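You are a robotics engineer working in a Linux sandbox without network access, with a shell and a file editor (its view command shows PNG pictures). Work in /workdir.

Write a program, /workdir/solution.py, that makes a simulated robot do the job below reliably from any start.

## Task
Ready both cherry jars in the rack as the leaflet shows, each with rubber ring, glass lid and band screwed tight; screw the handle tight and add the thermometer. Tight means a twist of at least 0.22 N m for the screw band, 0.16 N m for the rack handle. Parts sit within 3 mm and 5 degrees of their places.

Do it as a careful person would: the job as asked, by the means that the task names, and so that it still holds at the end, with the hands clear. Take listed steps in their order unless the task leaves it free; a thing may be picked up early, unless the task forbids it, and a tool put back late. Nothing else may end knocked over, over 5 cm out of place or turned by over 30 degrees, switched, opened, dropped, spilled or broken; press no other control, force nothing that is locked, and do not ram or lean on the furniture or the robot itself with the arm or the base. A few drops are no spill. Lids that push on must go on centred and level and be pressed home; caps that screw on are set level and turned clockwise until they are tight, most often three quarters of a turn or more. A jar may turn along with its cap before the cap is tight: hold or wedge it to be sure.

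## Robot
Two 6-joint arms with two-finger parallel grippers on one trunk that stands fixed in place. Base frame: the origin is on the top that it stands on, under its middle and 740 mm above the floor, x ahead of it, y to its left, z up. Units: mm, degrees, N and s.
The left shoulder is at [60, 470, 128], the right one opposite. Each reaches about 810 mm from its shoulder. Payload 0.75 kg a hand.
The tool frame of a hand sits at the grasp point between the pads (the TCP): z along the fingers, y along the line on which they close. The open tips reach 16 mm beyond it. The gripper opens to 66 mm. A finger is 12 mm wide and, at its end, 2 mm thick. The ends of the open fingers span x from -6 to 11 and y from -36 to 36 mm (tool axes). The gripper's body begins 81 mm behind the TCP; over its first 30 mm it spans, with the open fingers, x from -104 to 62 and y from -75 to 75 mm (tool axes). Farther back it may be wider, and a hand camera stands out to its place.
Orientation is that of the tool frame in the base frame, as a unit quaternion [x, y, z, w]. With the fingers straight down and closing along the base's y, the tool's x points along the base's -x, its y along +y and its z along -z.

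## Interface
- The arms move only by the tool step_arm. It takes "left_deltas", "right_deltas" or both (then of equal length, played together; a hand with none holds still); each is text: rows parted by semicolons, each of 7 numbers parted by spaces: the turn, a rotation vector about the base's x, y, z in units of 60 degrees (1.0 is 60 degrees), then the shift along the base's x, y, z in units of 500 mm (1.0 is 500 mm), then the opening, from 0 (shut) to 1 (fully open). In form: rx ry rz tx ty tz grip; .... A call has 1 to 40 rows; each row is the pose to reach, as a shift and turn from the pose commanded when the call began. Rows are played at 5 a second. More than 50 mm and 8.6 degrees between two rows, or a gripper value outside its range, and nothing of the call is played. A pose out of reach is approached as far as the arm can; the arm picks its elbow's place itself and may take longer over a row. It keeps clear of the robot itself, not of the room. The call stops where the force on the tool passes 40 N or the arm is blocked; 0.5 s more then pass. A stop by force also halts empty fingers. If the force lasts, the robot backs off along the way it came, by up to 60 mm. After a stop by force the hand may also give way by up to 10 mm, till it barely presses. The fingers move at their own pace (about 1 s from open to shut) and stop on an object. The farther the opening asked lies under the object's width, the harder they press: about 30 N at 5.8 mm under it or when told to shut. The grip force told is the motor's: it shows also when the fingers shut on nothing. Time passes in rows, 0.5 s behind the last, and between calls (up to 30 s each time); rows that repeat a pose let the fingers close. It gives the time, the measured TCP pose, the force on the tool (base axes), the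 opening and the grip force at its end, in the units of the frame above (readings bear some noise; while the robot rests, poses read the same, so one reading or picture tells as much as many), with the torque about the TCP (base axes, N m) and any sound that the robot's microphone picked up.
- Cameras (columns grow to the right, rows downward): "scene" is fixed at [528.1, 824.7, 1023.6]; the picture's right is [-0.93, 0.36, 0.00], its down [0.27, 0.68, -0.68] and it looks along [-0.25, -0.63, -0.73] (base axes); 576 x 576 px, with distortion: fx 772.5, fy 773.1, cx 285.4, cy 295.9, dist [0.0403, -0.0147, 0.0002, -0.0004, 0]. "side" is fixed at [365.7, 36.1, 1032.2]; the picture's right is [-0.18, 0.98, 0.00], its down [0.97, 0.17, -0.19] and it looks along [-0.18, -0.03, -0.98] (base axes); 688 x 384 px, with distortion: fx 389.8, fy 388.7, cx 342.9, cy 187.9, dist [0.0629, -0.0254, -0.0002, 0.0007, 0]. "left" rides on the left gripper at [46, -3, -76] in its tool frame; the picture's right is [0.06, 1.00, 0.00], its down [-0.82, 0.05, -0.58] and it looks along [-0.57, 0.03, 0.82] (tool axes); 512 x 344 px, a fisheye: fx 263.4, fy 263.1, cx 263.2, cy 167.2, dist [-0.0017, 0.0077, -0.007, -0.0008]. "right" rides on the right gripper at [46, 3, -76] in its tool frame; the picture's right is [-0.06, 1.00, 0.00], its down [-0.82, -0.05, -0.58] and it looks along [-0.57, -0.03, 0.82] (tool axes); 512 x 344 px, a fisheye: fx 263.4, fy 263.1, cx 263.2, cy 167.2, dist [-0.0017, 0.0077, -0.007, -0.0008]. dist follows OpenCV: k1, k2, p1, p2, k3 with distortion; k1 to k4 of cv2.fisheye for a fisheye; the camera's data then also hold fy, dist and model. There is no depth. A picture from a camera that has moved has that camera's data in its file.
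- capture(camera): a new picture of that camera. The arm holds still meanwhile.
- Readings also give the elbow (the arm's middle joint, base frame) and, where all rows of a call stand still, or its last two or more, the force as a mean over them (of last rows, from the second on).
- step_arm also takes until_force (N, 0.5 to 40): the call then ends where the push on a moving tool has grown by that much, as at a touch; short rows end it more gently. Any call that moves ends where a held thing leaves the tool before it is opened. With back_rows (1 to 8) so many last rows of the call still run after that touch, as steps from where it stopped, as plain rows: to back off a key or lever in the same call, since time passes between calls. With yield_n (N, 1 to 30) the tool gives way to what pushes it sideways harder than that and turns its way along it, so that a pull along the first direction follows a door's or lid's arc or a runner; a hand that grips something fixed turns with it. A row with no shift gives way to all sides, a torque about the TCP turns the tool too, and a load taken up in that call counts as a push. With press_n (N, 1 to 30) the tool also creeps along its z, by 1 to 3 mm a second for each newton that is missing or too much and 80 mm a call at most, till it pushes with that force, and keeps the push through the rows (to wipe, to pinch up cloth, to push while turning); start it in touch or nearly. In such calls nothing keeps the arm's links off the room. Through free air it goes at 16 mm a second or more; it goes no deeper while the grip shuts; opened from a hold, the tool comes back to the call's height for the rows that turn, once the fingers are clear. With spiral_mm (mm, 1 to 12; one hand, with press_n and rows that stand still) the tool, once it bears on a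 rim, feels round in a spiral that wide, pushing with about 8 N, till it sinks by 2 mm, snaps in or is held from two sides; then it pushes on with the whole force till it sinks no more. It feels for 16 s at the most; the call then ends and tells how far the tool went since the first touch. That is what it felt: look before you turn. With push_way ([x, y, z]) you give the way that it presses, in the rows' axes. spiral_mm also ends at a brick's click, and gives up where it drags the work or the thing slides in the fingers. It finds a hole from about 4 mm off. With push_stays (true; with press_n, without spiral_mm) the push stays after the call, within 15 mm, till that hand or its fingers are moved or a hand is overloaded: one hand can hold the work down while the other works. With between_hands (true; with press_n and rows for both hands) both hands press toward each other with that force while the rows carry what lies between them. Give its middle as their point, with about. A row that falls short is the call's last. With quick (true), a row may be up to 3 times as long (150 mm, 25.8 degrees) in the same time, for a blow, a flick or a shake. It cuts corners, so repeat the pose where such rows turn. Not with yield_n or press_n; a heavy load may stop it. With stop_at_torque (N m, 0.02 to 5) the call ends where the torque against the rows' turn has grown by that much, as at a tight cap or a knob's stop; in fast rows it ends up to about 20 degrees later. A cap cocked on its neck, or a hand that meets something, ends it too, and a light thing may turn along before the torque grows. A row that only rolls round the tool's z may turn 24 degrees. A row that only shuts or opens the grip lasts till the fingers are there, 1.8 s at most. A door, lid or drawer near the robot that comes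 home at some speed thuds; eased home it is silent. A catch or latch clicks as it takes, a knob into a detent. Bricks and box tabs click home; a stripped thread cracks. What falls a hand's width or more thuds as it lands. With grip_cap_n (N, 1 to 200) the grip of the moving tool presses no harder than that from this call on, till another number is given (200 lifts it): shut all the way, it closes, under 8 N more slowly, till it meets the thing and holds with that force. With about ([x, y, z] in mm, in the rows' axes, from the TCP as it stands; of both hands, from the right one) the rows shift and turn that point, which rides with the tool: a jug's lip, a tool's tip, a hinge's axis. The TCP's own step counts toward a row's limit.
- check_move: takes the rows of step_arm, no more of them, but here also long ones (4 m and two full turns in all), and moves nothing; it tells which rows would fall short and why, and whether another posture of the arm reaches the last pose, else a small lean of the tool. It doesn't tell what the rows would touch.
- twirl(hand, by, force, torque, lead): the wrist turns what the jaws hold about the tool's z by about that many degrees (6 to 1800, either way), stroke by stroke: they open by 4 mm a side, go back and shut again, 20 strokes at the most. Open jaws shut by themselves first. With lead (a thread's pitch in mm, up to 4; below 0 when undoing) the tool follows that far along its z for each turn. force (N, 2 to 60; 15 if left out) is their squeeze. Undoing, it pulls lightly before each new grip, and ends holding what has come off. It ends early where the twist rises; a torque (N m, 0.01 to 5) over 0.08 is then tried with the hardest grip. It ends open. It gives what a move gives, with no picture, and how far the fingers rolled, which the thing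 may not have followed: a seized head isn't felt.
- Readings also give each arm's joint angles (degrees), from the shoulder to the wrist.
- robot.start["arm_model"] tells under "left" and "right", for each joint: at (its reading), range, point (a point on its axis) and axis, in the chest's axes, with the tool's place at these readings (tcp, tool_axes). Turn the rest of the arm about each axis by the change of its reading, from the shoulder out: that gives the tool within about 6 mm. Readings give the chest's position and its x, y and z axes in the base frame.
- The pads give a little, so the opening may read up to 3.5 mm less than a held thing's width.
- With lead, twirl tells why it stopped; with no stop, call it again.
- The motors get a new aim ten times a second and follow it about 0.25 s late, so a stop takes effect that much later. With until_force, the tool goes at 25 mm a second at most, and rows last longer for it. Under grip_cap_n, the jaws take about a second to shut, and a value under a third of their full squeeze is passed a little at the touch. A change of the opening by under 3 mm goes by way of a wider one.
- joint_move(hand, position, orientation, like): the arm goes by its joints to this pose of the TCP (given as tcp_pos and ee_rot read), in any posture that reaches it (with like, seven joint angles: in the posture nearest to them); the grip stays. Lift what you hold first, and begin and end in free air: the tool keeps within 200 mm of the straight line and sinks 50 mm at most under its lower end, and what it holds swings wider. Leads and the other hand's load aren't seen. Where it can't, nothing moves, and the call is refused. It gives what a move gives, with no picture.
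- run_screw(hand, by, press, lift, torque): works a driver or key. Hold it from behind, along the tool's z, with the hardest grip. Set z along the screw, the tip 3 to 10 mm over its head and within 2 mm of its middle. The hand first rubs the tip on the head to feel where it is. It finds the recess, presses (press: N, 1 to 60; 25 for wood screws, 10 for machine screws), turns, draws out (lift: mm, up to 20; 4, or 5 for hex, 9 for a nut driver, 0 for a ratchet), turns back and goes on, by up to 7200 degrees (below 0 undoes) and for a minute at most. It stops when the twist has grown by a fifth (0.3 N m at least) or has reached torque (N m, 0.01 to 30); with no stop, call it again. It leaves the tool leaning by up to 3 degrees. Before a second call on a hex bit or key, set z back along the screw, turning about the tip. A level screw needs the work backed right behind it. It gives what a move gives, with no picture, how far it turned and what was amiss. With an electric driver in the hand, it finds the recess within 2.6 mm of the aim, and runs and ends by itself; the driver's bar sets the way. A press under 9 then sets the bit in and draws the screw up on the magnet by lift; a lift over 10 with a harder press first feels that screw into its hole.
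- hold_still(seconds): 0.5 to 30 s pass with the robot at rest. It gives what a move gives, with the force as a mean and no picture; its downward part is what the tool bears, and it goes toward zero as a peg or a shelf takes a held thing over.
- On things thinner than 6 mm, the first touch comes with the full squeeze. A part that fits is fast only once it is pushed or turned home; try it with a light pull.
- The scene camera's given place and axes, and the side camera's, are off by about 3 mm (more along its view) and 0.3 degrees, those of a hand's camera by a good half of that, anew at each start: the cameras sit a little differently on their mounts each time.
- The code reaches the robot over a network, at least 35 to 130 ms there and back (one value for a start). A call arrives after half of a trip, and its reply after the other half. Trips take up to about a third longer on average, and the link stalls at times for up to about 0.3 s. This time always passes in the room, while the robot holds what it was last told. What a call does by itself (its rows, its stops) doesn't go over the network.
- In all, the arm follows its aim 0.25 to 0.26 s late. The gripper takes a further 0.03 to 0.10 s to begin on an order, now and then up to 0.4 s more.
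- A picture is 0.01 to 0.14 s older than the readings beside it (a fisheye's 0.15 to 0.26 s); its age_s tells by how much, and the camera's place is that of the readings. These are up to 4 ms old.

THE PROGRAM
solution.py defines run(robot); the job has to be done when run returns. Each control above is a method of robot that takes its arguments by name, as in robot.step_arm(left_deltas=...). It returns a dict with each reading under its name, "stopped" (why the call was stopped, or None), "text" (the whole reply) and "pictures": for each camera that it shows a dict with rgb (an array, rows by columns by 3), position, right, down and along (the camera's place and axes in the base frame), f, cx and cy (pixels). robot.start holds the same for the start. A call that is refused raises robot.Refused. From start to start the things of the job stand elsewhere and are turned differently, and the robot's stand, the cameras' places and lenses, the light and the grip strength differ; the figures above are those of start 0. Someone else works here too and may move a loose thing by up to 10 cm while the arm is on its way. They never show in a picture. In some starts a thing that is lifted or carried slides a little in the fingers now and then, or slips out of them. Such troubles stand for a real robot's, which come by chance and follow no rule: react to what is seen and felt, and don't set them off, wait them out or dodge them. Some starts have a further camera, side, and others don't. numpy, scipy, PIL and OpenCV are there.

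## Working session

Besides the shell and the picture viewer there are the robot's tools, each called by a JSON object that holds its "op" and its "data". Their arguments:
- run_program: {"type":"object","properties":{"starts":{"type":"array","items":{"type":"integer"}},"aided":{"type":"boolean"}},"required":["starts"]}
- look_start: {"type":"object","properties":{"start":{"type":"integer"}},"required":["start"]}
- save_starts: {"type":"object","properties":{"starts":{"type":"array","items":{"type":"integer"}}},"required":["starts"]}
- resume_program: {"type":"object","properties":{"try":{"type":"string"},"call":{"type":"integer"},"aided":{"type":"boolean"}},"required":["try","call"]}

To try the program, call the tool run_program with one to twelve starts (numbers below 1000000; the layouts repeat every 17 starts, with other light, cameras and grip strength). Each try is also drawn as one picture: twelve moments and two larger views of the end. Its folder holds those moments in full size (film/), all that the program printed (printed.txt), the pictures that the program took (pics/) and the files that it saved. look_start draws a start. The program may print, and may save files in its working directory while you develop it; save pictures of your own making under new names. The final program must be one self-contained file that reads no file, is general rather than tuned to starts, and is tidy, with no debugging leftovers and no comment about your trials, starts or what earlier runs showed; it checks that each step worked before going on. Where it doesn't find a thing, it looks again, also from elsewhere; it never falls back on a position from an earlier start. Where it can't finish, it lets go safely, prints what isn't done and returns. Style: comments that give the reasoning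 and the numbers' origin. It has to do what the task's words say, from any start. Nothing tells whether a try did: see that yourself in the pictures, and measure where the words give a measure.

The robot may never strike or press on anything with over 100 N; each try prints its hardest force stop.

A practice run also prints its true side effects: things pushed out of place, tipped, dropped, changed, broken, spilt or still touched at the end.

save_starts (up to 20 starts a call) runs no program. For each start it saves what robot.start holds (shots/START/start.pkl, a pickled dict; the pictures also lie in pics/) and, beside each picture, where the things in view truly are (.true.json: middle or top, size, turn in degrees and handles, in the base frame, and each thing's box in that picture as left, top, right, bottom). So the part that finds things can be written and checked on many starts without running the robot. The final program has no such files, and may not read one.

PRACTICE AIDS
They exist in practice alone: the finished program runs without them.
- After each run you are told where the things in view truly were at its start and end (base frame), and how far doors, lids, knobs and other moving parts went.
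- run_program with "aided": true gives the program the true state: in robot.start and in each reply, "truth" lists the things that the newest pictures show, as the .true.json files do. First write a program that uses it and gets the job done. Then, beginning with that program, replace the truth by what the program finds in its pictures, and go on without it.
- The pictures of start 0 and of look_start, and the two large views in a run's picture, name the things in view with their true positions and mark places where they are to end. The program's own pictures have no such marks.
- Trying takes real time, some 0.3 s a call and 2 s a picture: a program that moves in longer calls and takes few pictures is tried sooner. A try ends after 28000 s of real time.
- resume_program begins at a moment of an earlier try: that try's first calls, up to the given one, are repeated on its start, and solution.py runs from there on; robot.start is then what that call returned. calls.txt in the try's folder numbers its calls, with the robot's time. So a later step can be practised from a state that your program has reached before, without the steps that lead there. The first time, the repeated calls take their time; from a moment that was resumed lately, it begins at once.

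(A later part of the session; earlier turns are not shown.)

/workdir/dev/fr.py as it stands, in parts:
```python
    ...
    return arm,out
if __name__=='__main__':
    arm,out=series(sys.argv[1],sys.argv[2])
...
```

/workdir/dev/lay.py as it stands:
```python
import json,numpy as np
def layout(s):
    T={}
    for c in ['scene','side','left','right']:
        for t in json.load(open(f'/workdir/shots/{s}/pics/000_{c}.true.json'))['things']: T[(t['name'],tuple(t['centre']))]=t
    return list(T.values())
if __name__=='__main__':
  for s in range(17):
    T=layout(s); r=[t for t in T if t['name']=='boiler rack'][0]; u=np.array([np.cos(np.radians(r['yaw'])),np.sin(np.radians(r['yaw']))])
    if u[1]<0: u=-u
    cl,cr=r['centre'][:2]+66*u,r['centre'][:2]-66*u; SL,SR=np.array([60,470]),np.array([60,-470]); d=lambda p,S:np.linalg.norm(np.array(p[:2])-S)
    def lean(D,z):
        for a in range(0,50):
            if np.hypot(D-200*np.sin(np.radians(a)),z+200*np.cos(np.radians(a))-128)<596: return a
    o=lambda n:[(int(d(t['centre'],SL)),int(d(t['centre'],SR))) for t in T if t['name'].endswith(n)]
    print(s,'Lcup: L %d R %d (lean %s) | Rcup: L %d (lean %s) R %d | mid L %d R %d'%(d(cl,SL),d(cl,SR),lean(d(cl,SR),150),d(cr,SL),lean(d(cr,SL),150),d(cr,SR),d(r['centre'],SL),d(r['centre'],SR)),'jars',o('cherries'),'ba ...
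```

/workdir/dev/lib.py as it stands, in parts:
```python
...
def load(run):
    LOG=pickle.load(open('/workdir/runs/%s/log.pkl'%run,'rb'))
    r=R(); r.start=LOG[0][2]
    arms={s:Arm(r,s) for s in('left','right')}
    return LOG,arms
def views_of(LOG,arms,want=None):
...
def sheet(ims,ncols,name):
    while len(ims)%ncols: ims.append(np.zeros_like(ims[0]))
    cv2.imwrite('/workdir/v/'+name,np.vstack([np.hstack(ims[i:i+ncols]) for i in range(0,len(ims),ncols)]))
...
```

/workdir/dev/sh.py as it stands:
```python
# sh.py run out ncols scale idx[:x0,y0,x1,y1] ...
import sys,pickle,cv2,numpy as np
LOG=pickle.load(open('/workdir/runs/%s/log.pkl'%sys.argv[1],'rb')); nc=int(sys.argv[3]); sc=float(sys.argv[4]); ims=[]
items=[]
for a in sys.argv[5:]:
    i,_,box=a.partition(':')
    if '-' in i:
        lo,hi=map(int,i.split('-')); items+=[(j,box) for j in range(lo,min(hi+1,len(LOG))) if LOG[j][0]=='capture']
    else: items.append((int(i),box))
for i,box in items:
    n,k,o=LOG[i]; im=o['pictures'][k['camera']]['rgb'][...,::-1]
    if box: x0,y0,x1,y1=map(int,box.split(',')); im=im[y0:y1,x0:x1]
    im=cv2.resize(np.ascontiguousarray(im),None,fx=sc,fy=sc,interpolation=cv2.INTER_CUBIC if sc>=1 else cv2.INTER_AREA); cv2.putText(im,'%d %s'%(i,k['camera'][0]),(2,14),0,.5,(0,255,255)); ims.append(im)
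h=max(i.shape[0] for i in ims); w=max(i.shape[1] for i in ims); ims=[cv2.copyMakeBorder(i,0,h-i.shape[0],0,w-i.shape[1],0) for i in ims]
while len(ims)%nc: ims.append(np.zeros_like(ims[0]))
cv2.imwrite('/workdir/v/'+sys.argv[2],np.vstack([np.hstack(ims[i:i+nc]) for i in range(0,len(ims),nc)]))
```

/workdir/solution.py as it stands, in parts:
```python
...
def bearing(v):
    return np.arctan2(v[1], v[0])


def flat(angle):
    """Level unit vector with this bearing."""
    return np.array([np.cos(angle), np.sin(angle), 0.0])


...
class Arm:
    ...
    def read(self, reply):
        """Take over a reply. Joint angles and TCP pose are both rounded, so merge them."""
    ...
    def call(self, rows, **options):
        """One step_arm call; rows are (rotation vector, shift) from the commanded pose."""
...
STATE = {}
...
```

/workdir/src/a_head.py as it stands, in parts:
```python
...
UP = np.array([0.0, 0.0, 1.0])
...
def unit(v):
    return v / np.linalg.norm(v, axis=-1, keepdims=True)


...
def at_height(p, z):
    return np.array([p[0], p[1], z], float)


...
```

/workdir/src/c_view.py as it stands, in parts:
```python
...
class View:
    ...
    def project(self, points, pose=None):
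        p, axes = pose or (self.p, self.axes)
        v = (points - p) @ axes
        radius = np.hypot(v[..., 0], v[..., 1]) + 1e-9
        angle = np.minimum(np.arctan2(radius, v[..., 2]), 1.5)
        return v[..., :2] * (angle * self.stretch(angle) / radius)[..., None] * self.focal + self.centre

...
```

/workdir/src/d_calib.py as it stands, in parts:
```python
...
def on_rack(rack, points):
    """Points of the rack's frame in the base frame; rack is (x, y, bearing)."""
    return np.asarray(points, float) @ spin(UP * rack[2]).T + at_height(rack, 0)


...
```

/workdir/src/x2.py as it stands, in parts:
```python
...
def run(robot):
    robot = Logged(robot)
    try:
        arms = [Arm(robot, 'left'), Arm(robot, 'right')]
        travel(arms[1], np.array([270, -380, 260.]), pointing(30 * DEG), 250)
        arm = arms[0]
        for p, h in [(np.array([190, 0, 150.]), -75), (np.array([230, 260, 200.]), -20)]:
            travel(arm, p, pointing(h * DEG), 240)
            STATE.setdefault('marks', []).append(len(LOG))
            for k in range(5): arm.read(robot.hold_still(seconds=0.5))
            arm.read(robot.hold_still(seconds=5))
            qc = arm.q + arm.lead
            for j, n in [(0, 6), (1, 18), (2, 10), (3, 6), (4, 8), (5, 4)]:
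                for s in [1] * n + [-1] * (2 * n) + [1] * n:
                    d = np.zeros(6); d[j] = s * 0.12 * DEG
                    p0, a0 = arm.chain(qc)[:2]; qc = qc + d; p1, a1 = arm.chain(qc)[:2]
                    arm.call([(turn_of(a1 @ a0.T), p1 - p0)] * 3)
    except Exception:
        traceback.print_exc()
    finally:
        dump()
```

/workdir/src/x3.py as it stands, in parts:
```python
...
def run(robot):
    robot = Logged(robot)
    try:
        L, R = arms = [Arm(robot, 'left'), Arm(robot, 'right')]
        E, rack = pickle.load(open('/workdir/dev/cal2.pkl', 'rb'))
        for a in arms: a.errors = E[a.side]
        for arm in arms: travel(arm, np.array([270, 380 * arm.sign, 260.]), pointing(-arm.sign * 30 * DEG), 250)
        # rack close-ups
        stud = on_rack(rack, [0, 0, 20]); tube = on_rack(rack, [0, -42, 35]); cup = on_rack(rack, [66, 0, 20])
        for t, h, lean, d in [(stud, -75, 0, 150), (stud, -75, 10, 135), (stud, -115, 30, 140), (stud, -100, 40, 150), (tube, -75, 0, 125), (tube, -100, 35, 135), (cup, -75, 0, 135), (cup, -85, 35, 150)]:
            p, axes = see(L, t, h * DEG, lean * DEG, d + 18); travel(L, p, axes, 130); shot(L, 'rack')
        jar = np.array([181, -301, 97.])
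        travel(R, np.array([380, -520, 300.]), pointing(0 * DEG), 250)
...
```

View /workdir/v/g1.png

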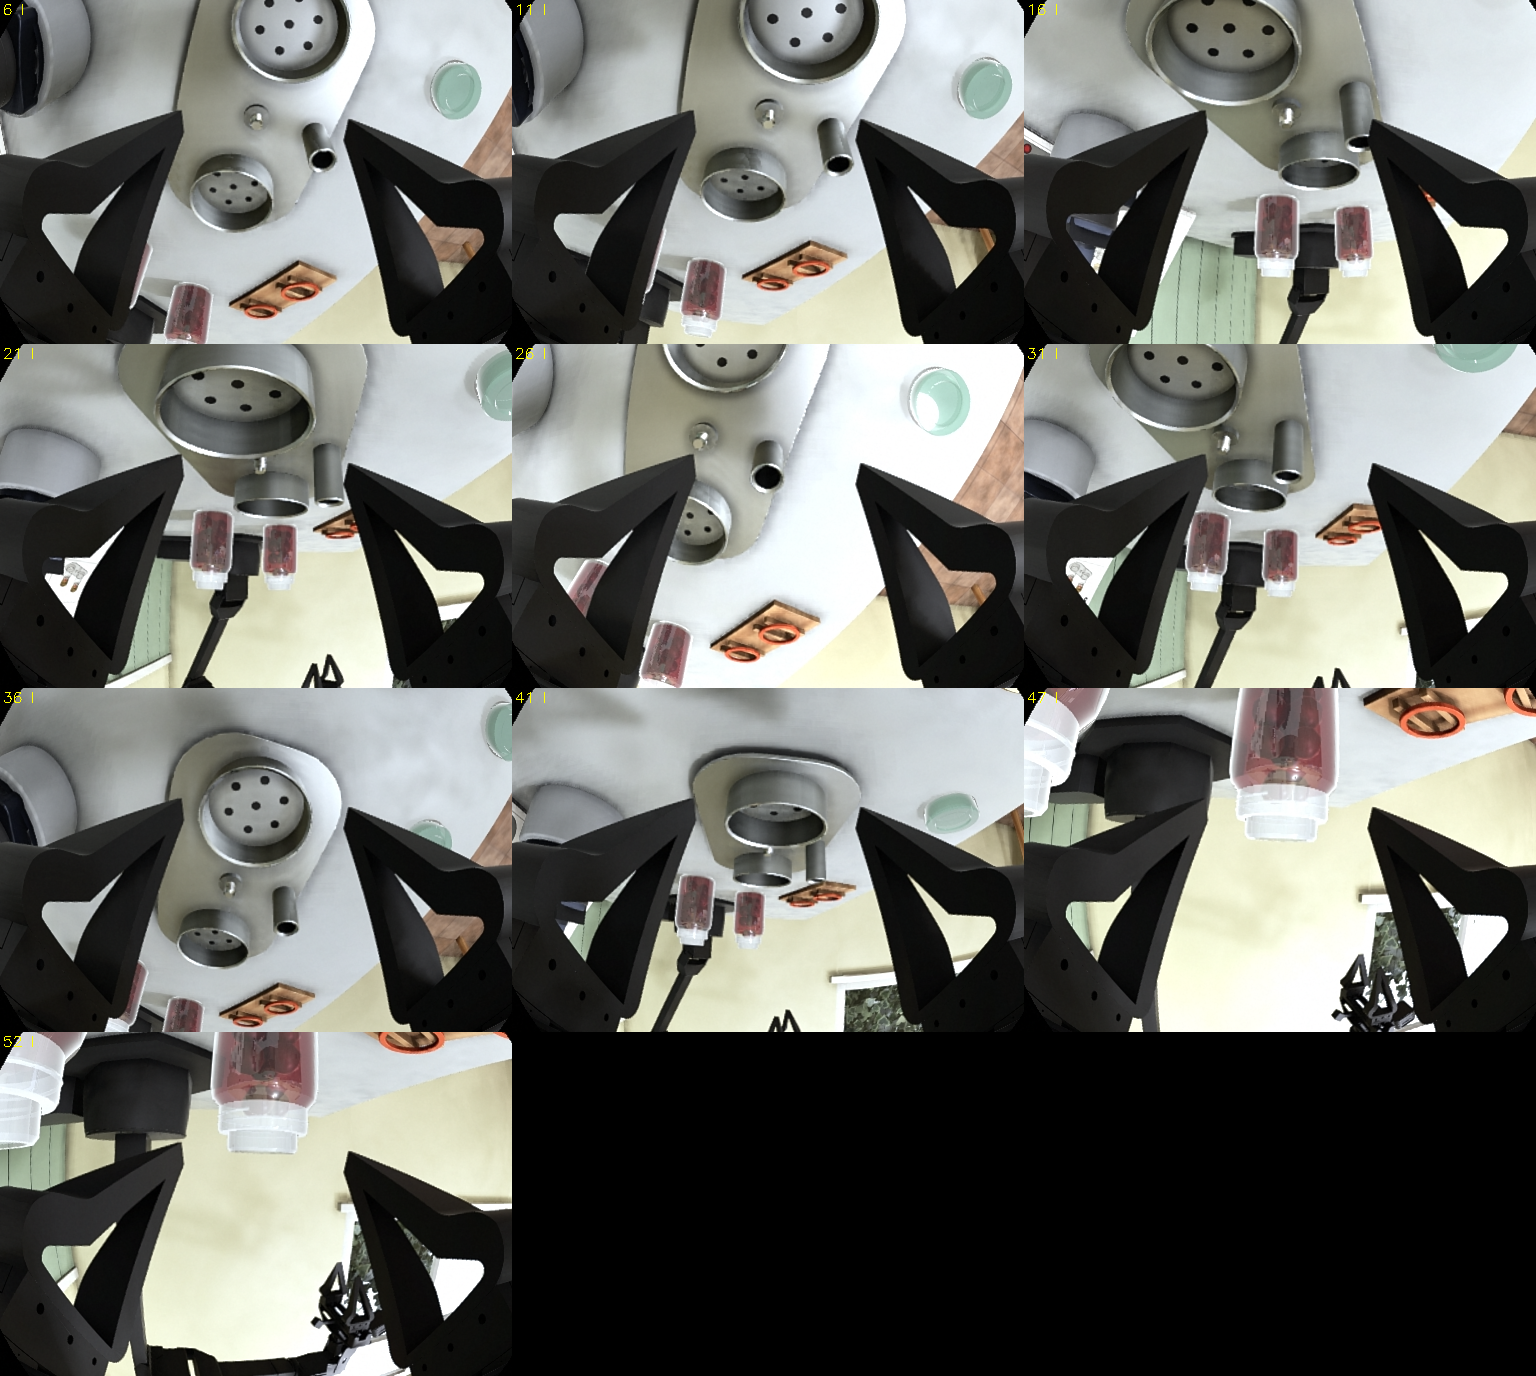

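View /workdir/v/g2.png

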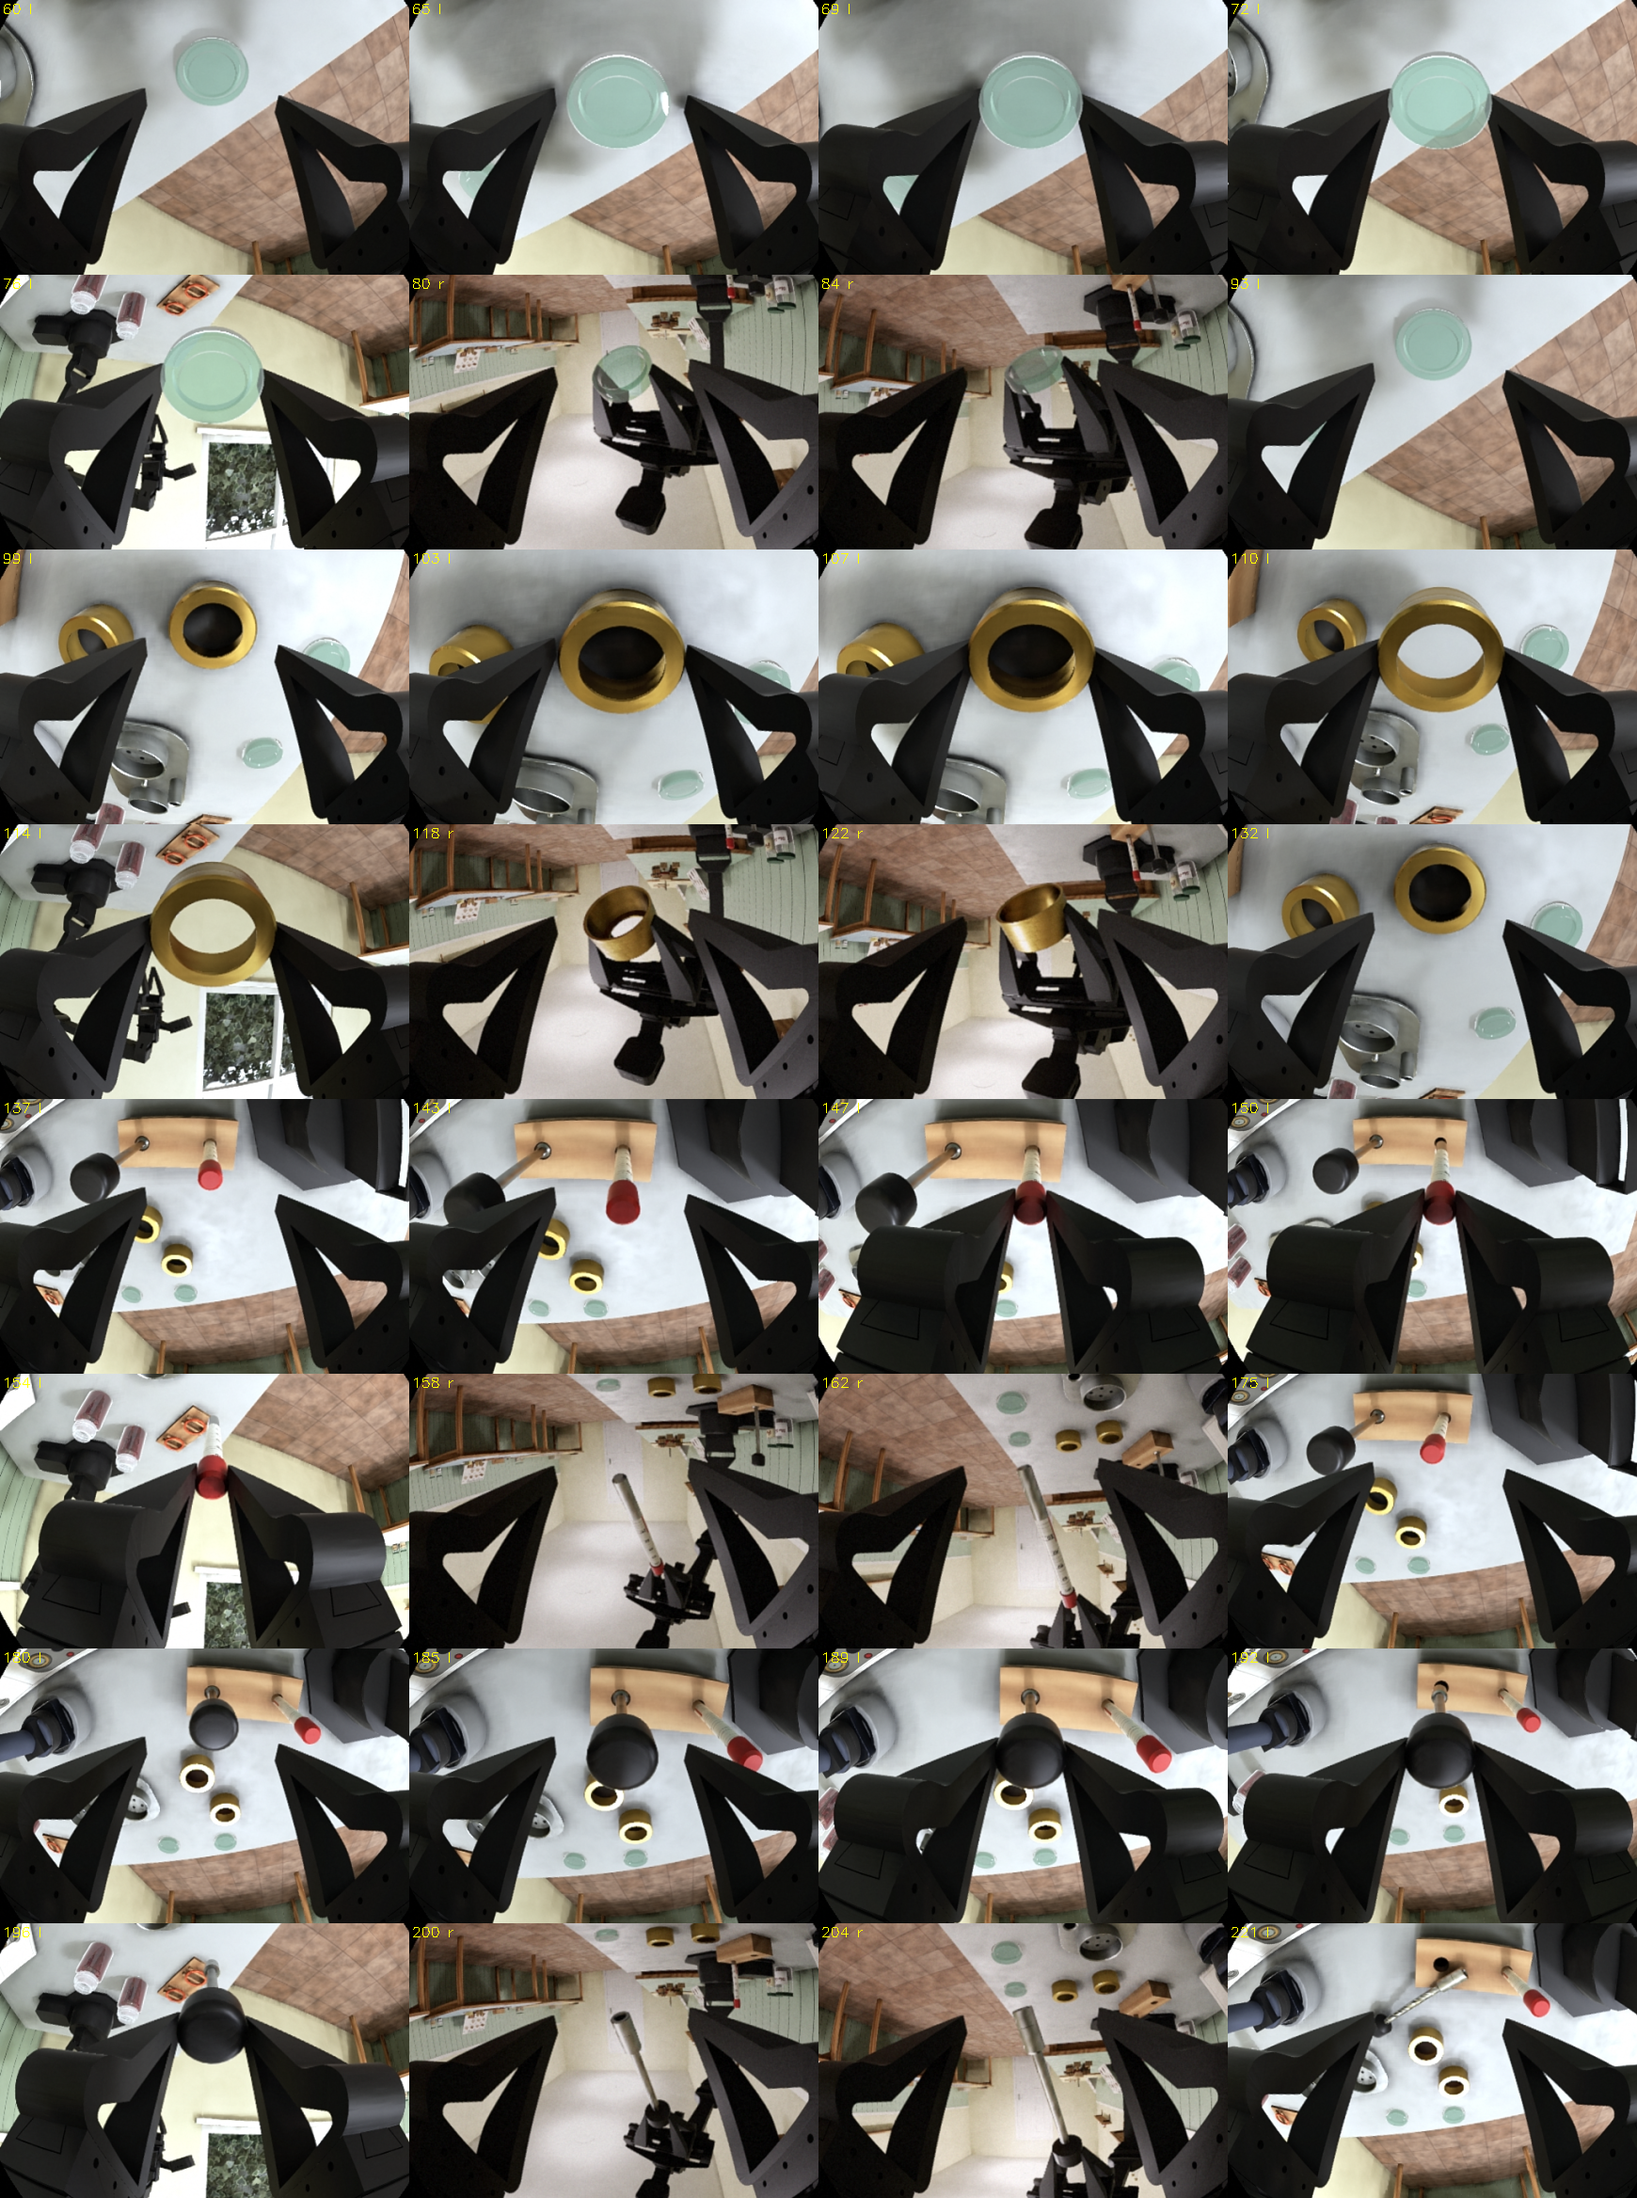

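```bash
cd /workdir && cat > dev/g2.py <<'EOF'
from lib import *
LOG,arms=load('007_start2'); E,rk=pickle.load(open('dev/cal2.pkl','rb'))
for k in arms: arms[k].errors=E[k]
V=views_of(LOG,arms)
def ortho(v,o,e1,e2,r1,r2,sc,step=5):
    a=np.arange(r1[0],r1[1],1/sc); b=np.arange(r2[1],r2[0],-1/sc)
    P=o+a[None,:,None]*e1+b[:,None,None]*e2; px=v.project(P).astype(np.float32)
    im=cv2.remap(np.ascontiguousarray(v.raw[...,::-1]),px[...,0],px[...,1],cv2.INTER_CUBIC)
    im=np.uint8(255*(im/255.)**G)
    for t in range(int(np.ceil(r1[0]/step))*step,int(r1[1]),step):
        for u in range(int(np.ceil(r2[0]/step))*step,int(r2[1]),step): cv2.circle(im,(int((t-r1[0])*sc),int((r2[1]-u)*sc)),1,(255,0,0),-1)
        cv2.putText(im,str(t),(int((t-r1[0])*sc)-6,im.shape[0]-3),0,.35,(0,0,255))
    for u in range(int(np.ceil(r2[0]/step))*step,int(r2[1]),step): cv2.putText(im,str(u),(0,int((r2[1]-u)*sc)+4),0,.35,(0,0,255))
    return im
def side(v,c,r1,r2,sc):
    d=unit(at_height(c-v.p,0)); return ortho(v,at_height(c,0),np.cross(d,UP),UP,r1,r2,sc)
if __name__=='__main__':
    G=2.5
    ims=[side(V[i],np.array([181,-301,0.]),(-37,38),(60,115),10) for i in (47,52)]
    G=1
    ims+=[side(V[21],on_rack(rk,[0,0,0]),(-25,50),(-2,53),10), side(V[16],on_rack(rk,[0,0,0]),(-25,50),(-2,53),10),side(V[31],on_rack(rk,[0,-42,0]),(-37,38),(-2,53),10),side(V[41],on_rack(rk,[66,0,0]),(-37,38),(-7,48),10)]
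    sheet(ims,2,'c1.png')
EOF
python3 dev/g2.py
```

```text
(no output)
```

View /workdir/v/c1.png

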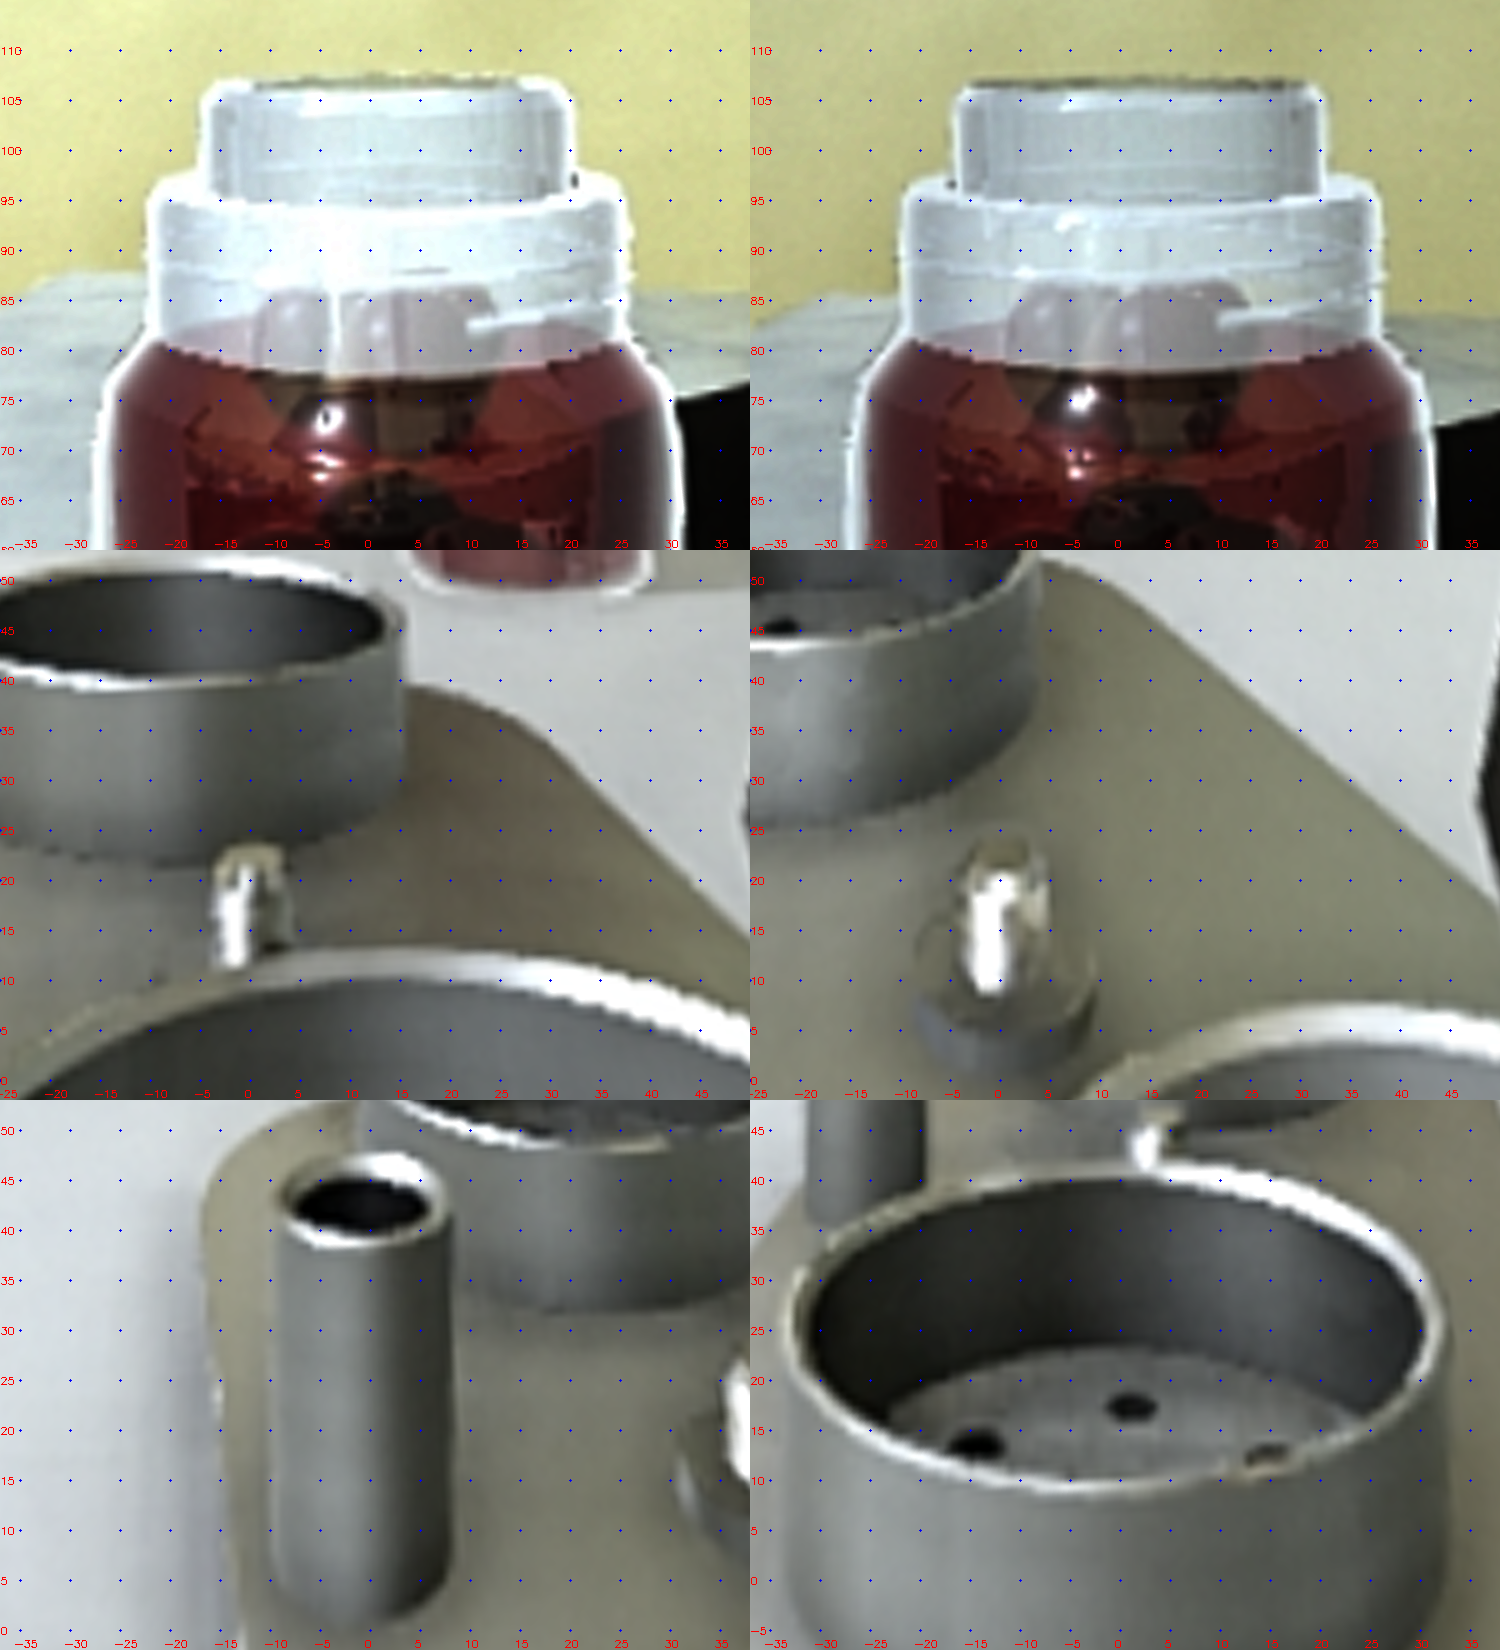

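```bash
cd /workdir && cat > dev/g3.py <<'EOF'
from g2 import *
import g2
g2.G=0.8
L=arms['left']
def held(i,j,r1,r2,sc):
    v=V[i]; w=V[j]
    o=w.tcp+w.tool@[4,0,0]; ax=-w.tool[:,2]; d=unit(np.cross(o-v.p,ax))
    return ortho(v,o,d,ax,r1,r2,sc)
ims=[held(80,76,(-38,37),(-45,10),10),held(84,76,(-38,37),(-45,10),10),held(118,114,(-38,37),(-45,10),10),held(122,114,(-38,37),(-45,10),10)]
sheet(ims,2,'c1.png')
ims=[held(158,154,(-25,25),(-175,5),7),held(162,154,(-25,25),(-175,5),7),held(200,196,(-25,25),(-175,5),7),held(204,196,(-25,25),(-175,5),7)]
sheet(ims,4,'c2.png')
EOF
python3 dev/g3.py
```

```text
(no output)
```

View /workdir/v/c1.png

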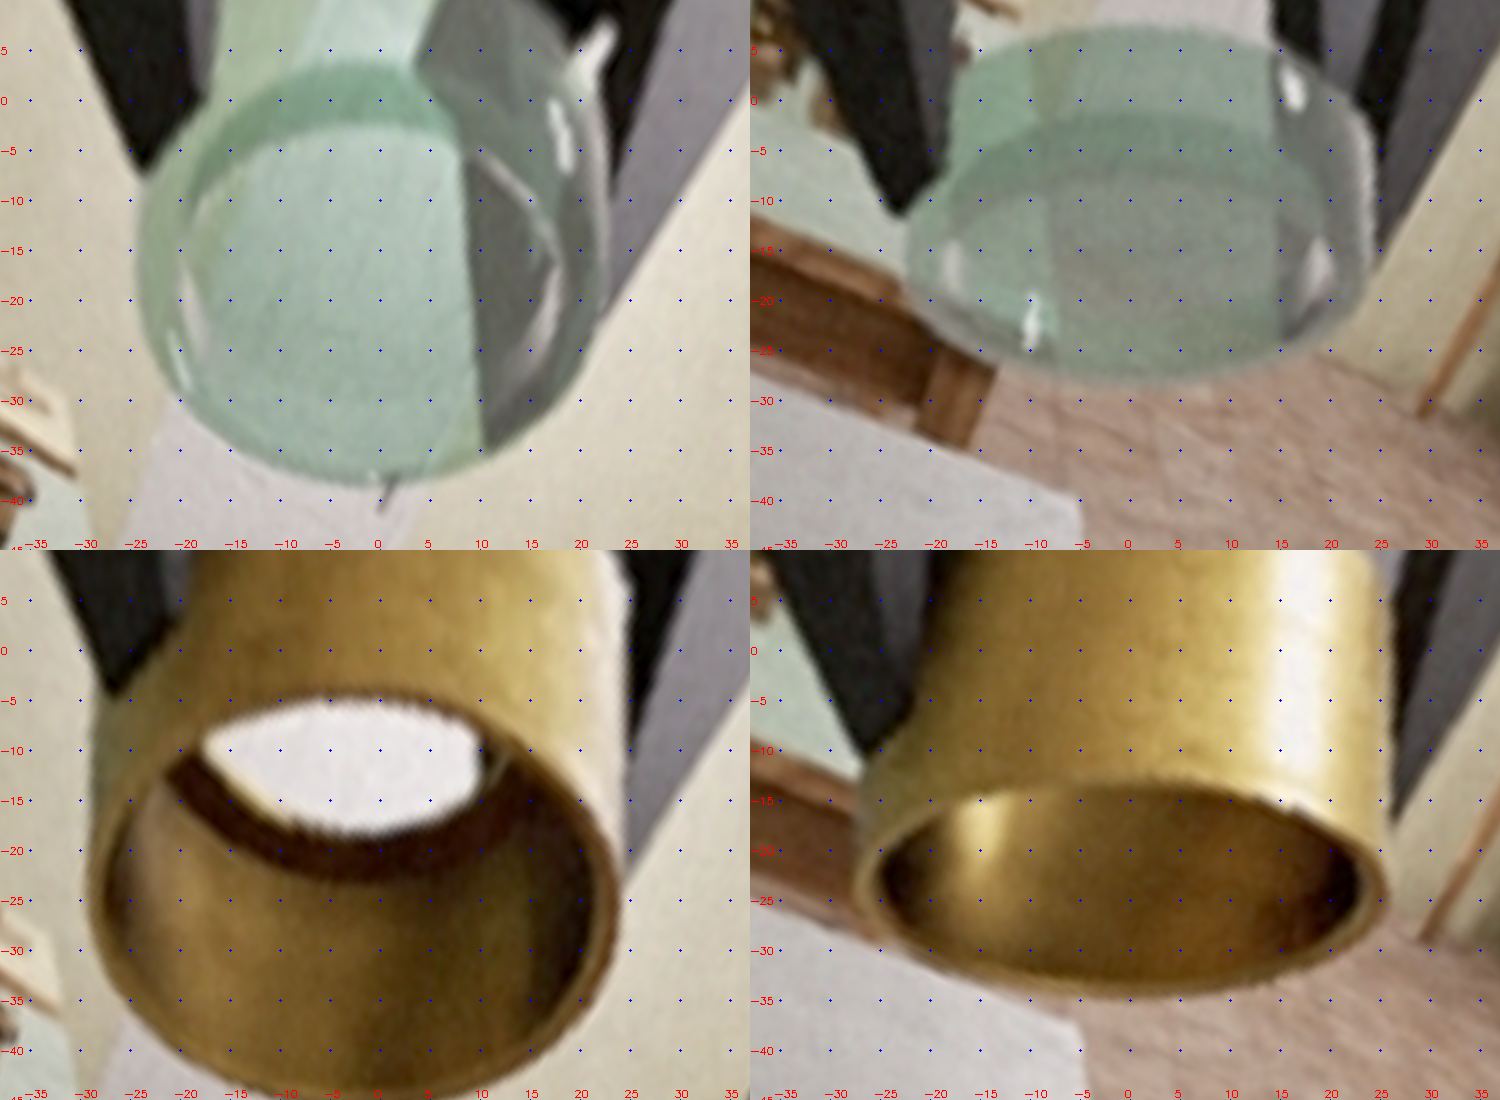

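View /workdir/v/c2.png

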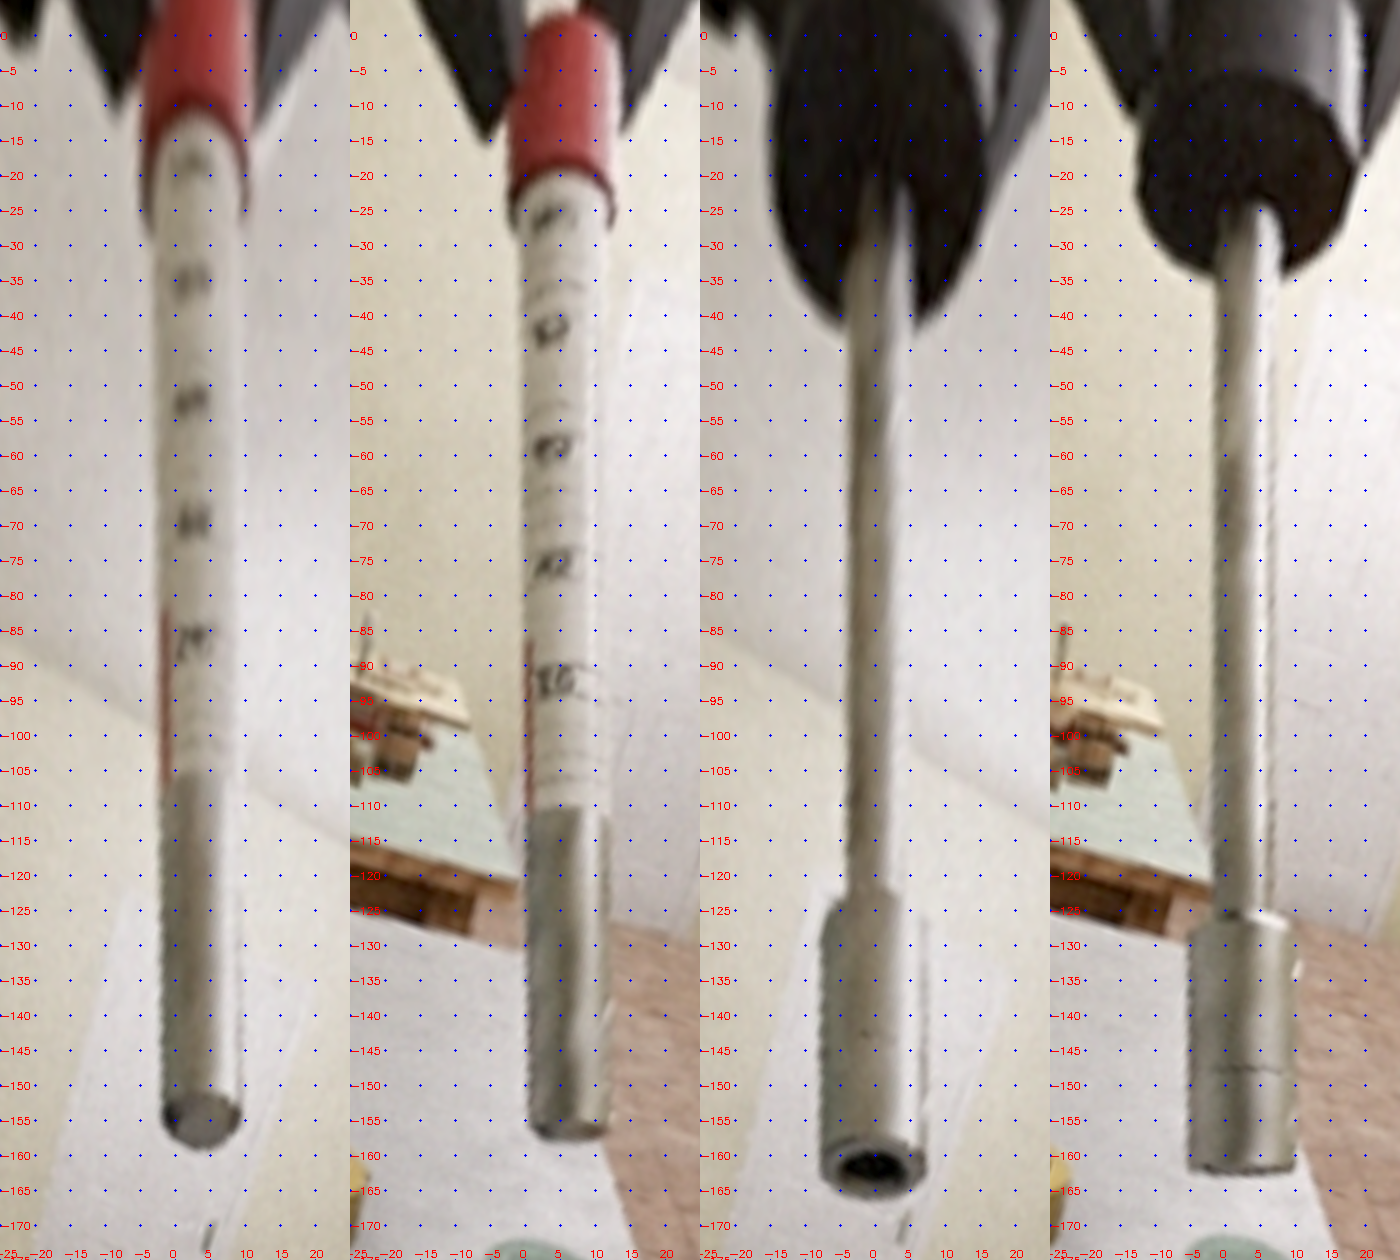

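```bash
cd /workdir && B=215,10,315,160; python3 dev/sh.py 007_start2 c1.png 4 4 143:$B 147:$B 150:$B 154:$B 185:$B 189:$B 192:$B 196:$B
```

```text
(no output)
```

View /workdir/v/c1.png

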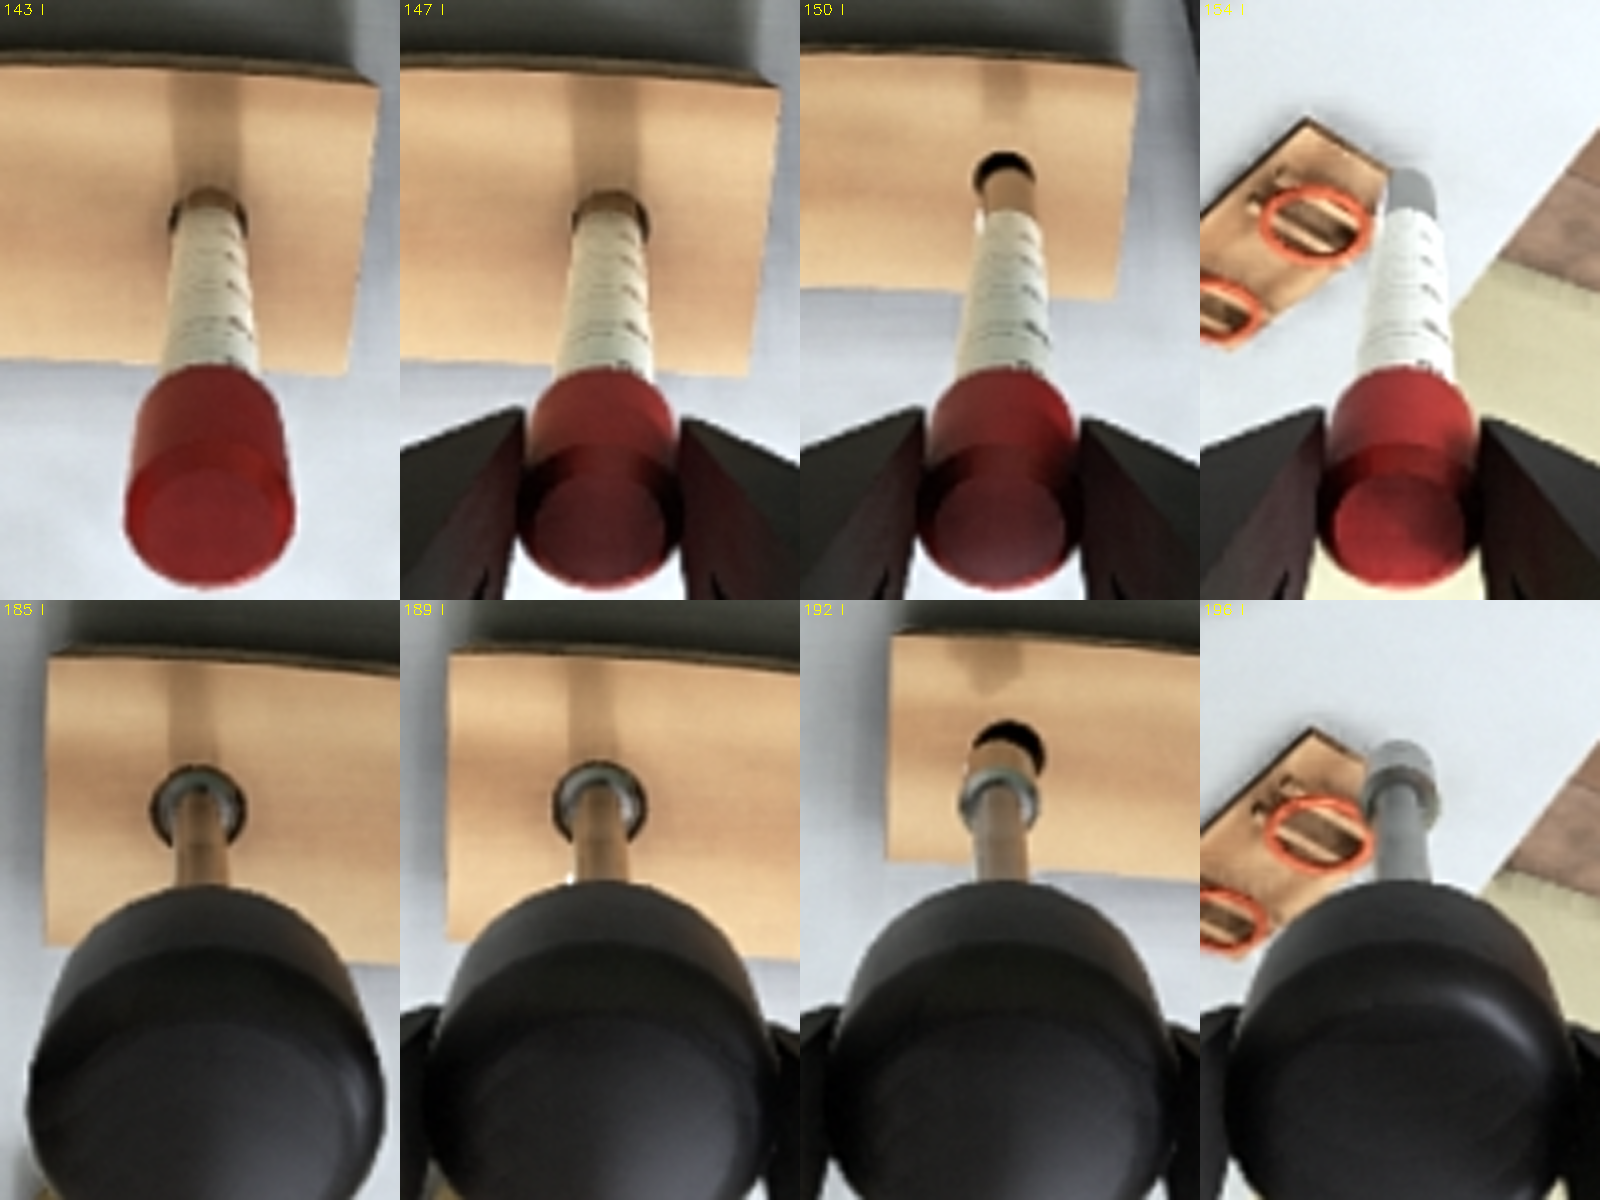

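```bash
cd /workdir && python3 - <<'EOF'
s=open('src/x2.py').read()
a=s.index("            STATE.setdefault"); b=s.index("    except Exception")
s=s[:a]+'''            Z = np.zeros(3); r = flat(bearing(p - arm.shoulder)); t = np.cross(UP, r)
            STATE.setdefault('marks', []).append((len(LOG), r))
            for v, seq in [(-1.5 * UP, [1] * 22), (Z, [1] * 8), (0.5 * r, [1] * 12 + [-1] * 24 + [1] * 12), (0.4 * t, [1] * 7 + [-1] * 14 + [1] * 7), (-1.5 * UP, [1] * 10)]:
                for k in seq: arm.call([(Z, k * v)] * 2)
'''+s[b:]
s=s.replace("(np.array([230, 260, 200.]), -20)]","(np.array([230, 260, 200.]), -20), (np.array([200, 100, 160.]), -70)]")
open('src/x2b.py','w').write(s)
EOF
cat src/{a_head,b_arm,c_view,d_calib,dev_log,x2b}.py > solution.py; python3 dev/fake.py 2 | tail -3
```

```text
355 754
```

{"op": "run_program", "data": {"starts": [3], "aided": true}}

```text
start 3: the program ran to its end; ended at 370 s after 355 calls; force stops 0; side effects: none; picture: runs/008_start3/film.png
truly, at the start (base frame, mm): boiler rack middle [184.0, -26.0, 22.0], turned 88.0 degrees; open jar of cherries middle [61.0, -210.0, 53.0], turned 117.0 degrees; rubber ring middle [327.0, -300.0, 18.0], turned 99.0 degrees; glass lid middle [260.0, 167.0, 6.0], turned 97.0 degrees; open jar of cherries middle [148.0, -209.0, 53.0], turned 89.0 degrees; rubber ring middle [314.0, -221.0, 18.0], turned 99.0 degrees; glass lid middle [325.0, 283.0, 6.0], turned 54.0 degrees; bottling thermometer middle [16.0, 203.0, 82.0], turned 117.0 degrees; screw band middle [184.0, 165.0, 14.0], turned 90.0 degrees; screw band middle [195.0, 319.0, 14.0], turned 66.0 degrees; rack handle middle [52.0, 132.0, 88.0], turned 117.0 degrees; ring board middle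 [321.0, -261.0, 8.0], turned 99.0 degrees; handle holder middle [34.0, 167.0, 20.0], turned 117.0 degrees
truly, at the end (base frame, mm): boiler rack middle [184.0, -26.0, 22.0], turned 88.0 degrees; open jar of cherries middle [61.0, -210.0, 53.0], turned 117.0 degrees; rubber ring middle [327.0, -300.0, 18.0], turned 99.0 degrees; glass lid middle [260.0, 167.0, 6.0], turned 97.0 degrees; open jar of cherries middle [148.0, -209.0, 53.0], turned 89.0 degrees; rubber ring middle [314.0, -221.0, 18.0], turned 99.0 degrees; glass lid middle [325.0, 283.0, 6.0], turned 54.0 degrees; bottling thermometer middle [16.0, 203.0, 82.0], turned 117.0 degrees; screw band middle [184.0, 165.0, 14.0], turned 90.0 degrees; screw band middle [195.0, 319.0, 14.0], turned 66.0 degrees; rack handle middle [52.0, 132.0, 88.0], turned 117.0 degrees; handle holder middle [34.0, 167.0, 20.0], turned 117.0 degrees; ring board middle [321.0, -261.0, 8.0], turned 99.0 degrees; leaflet middle [-193.0, 3.0, 133.0], turned 90.0 degrees
```

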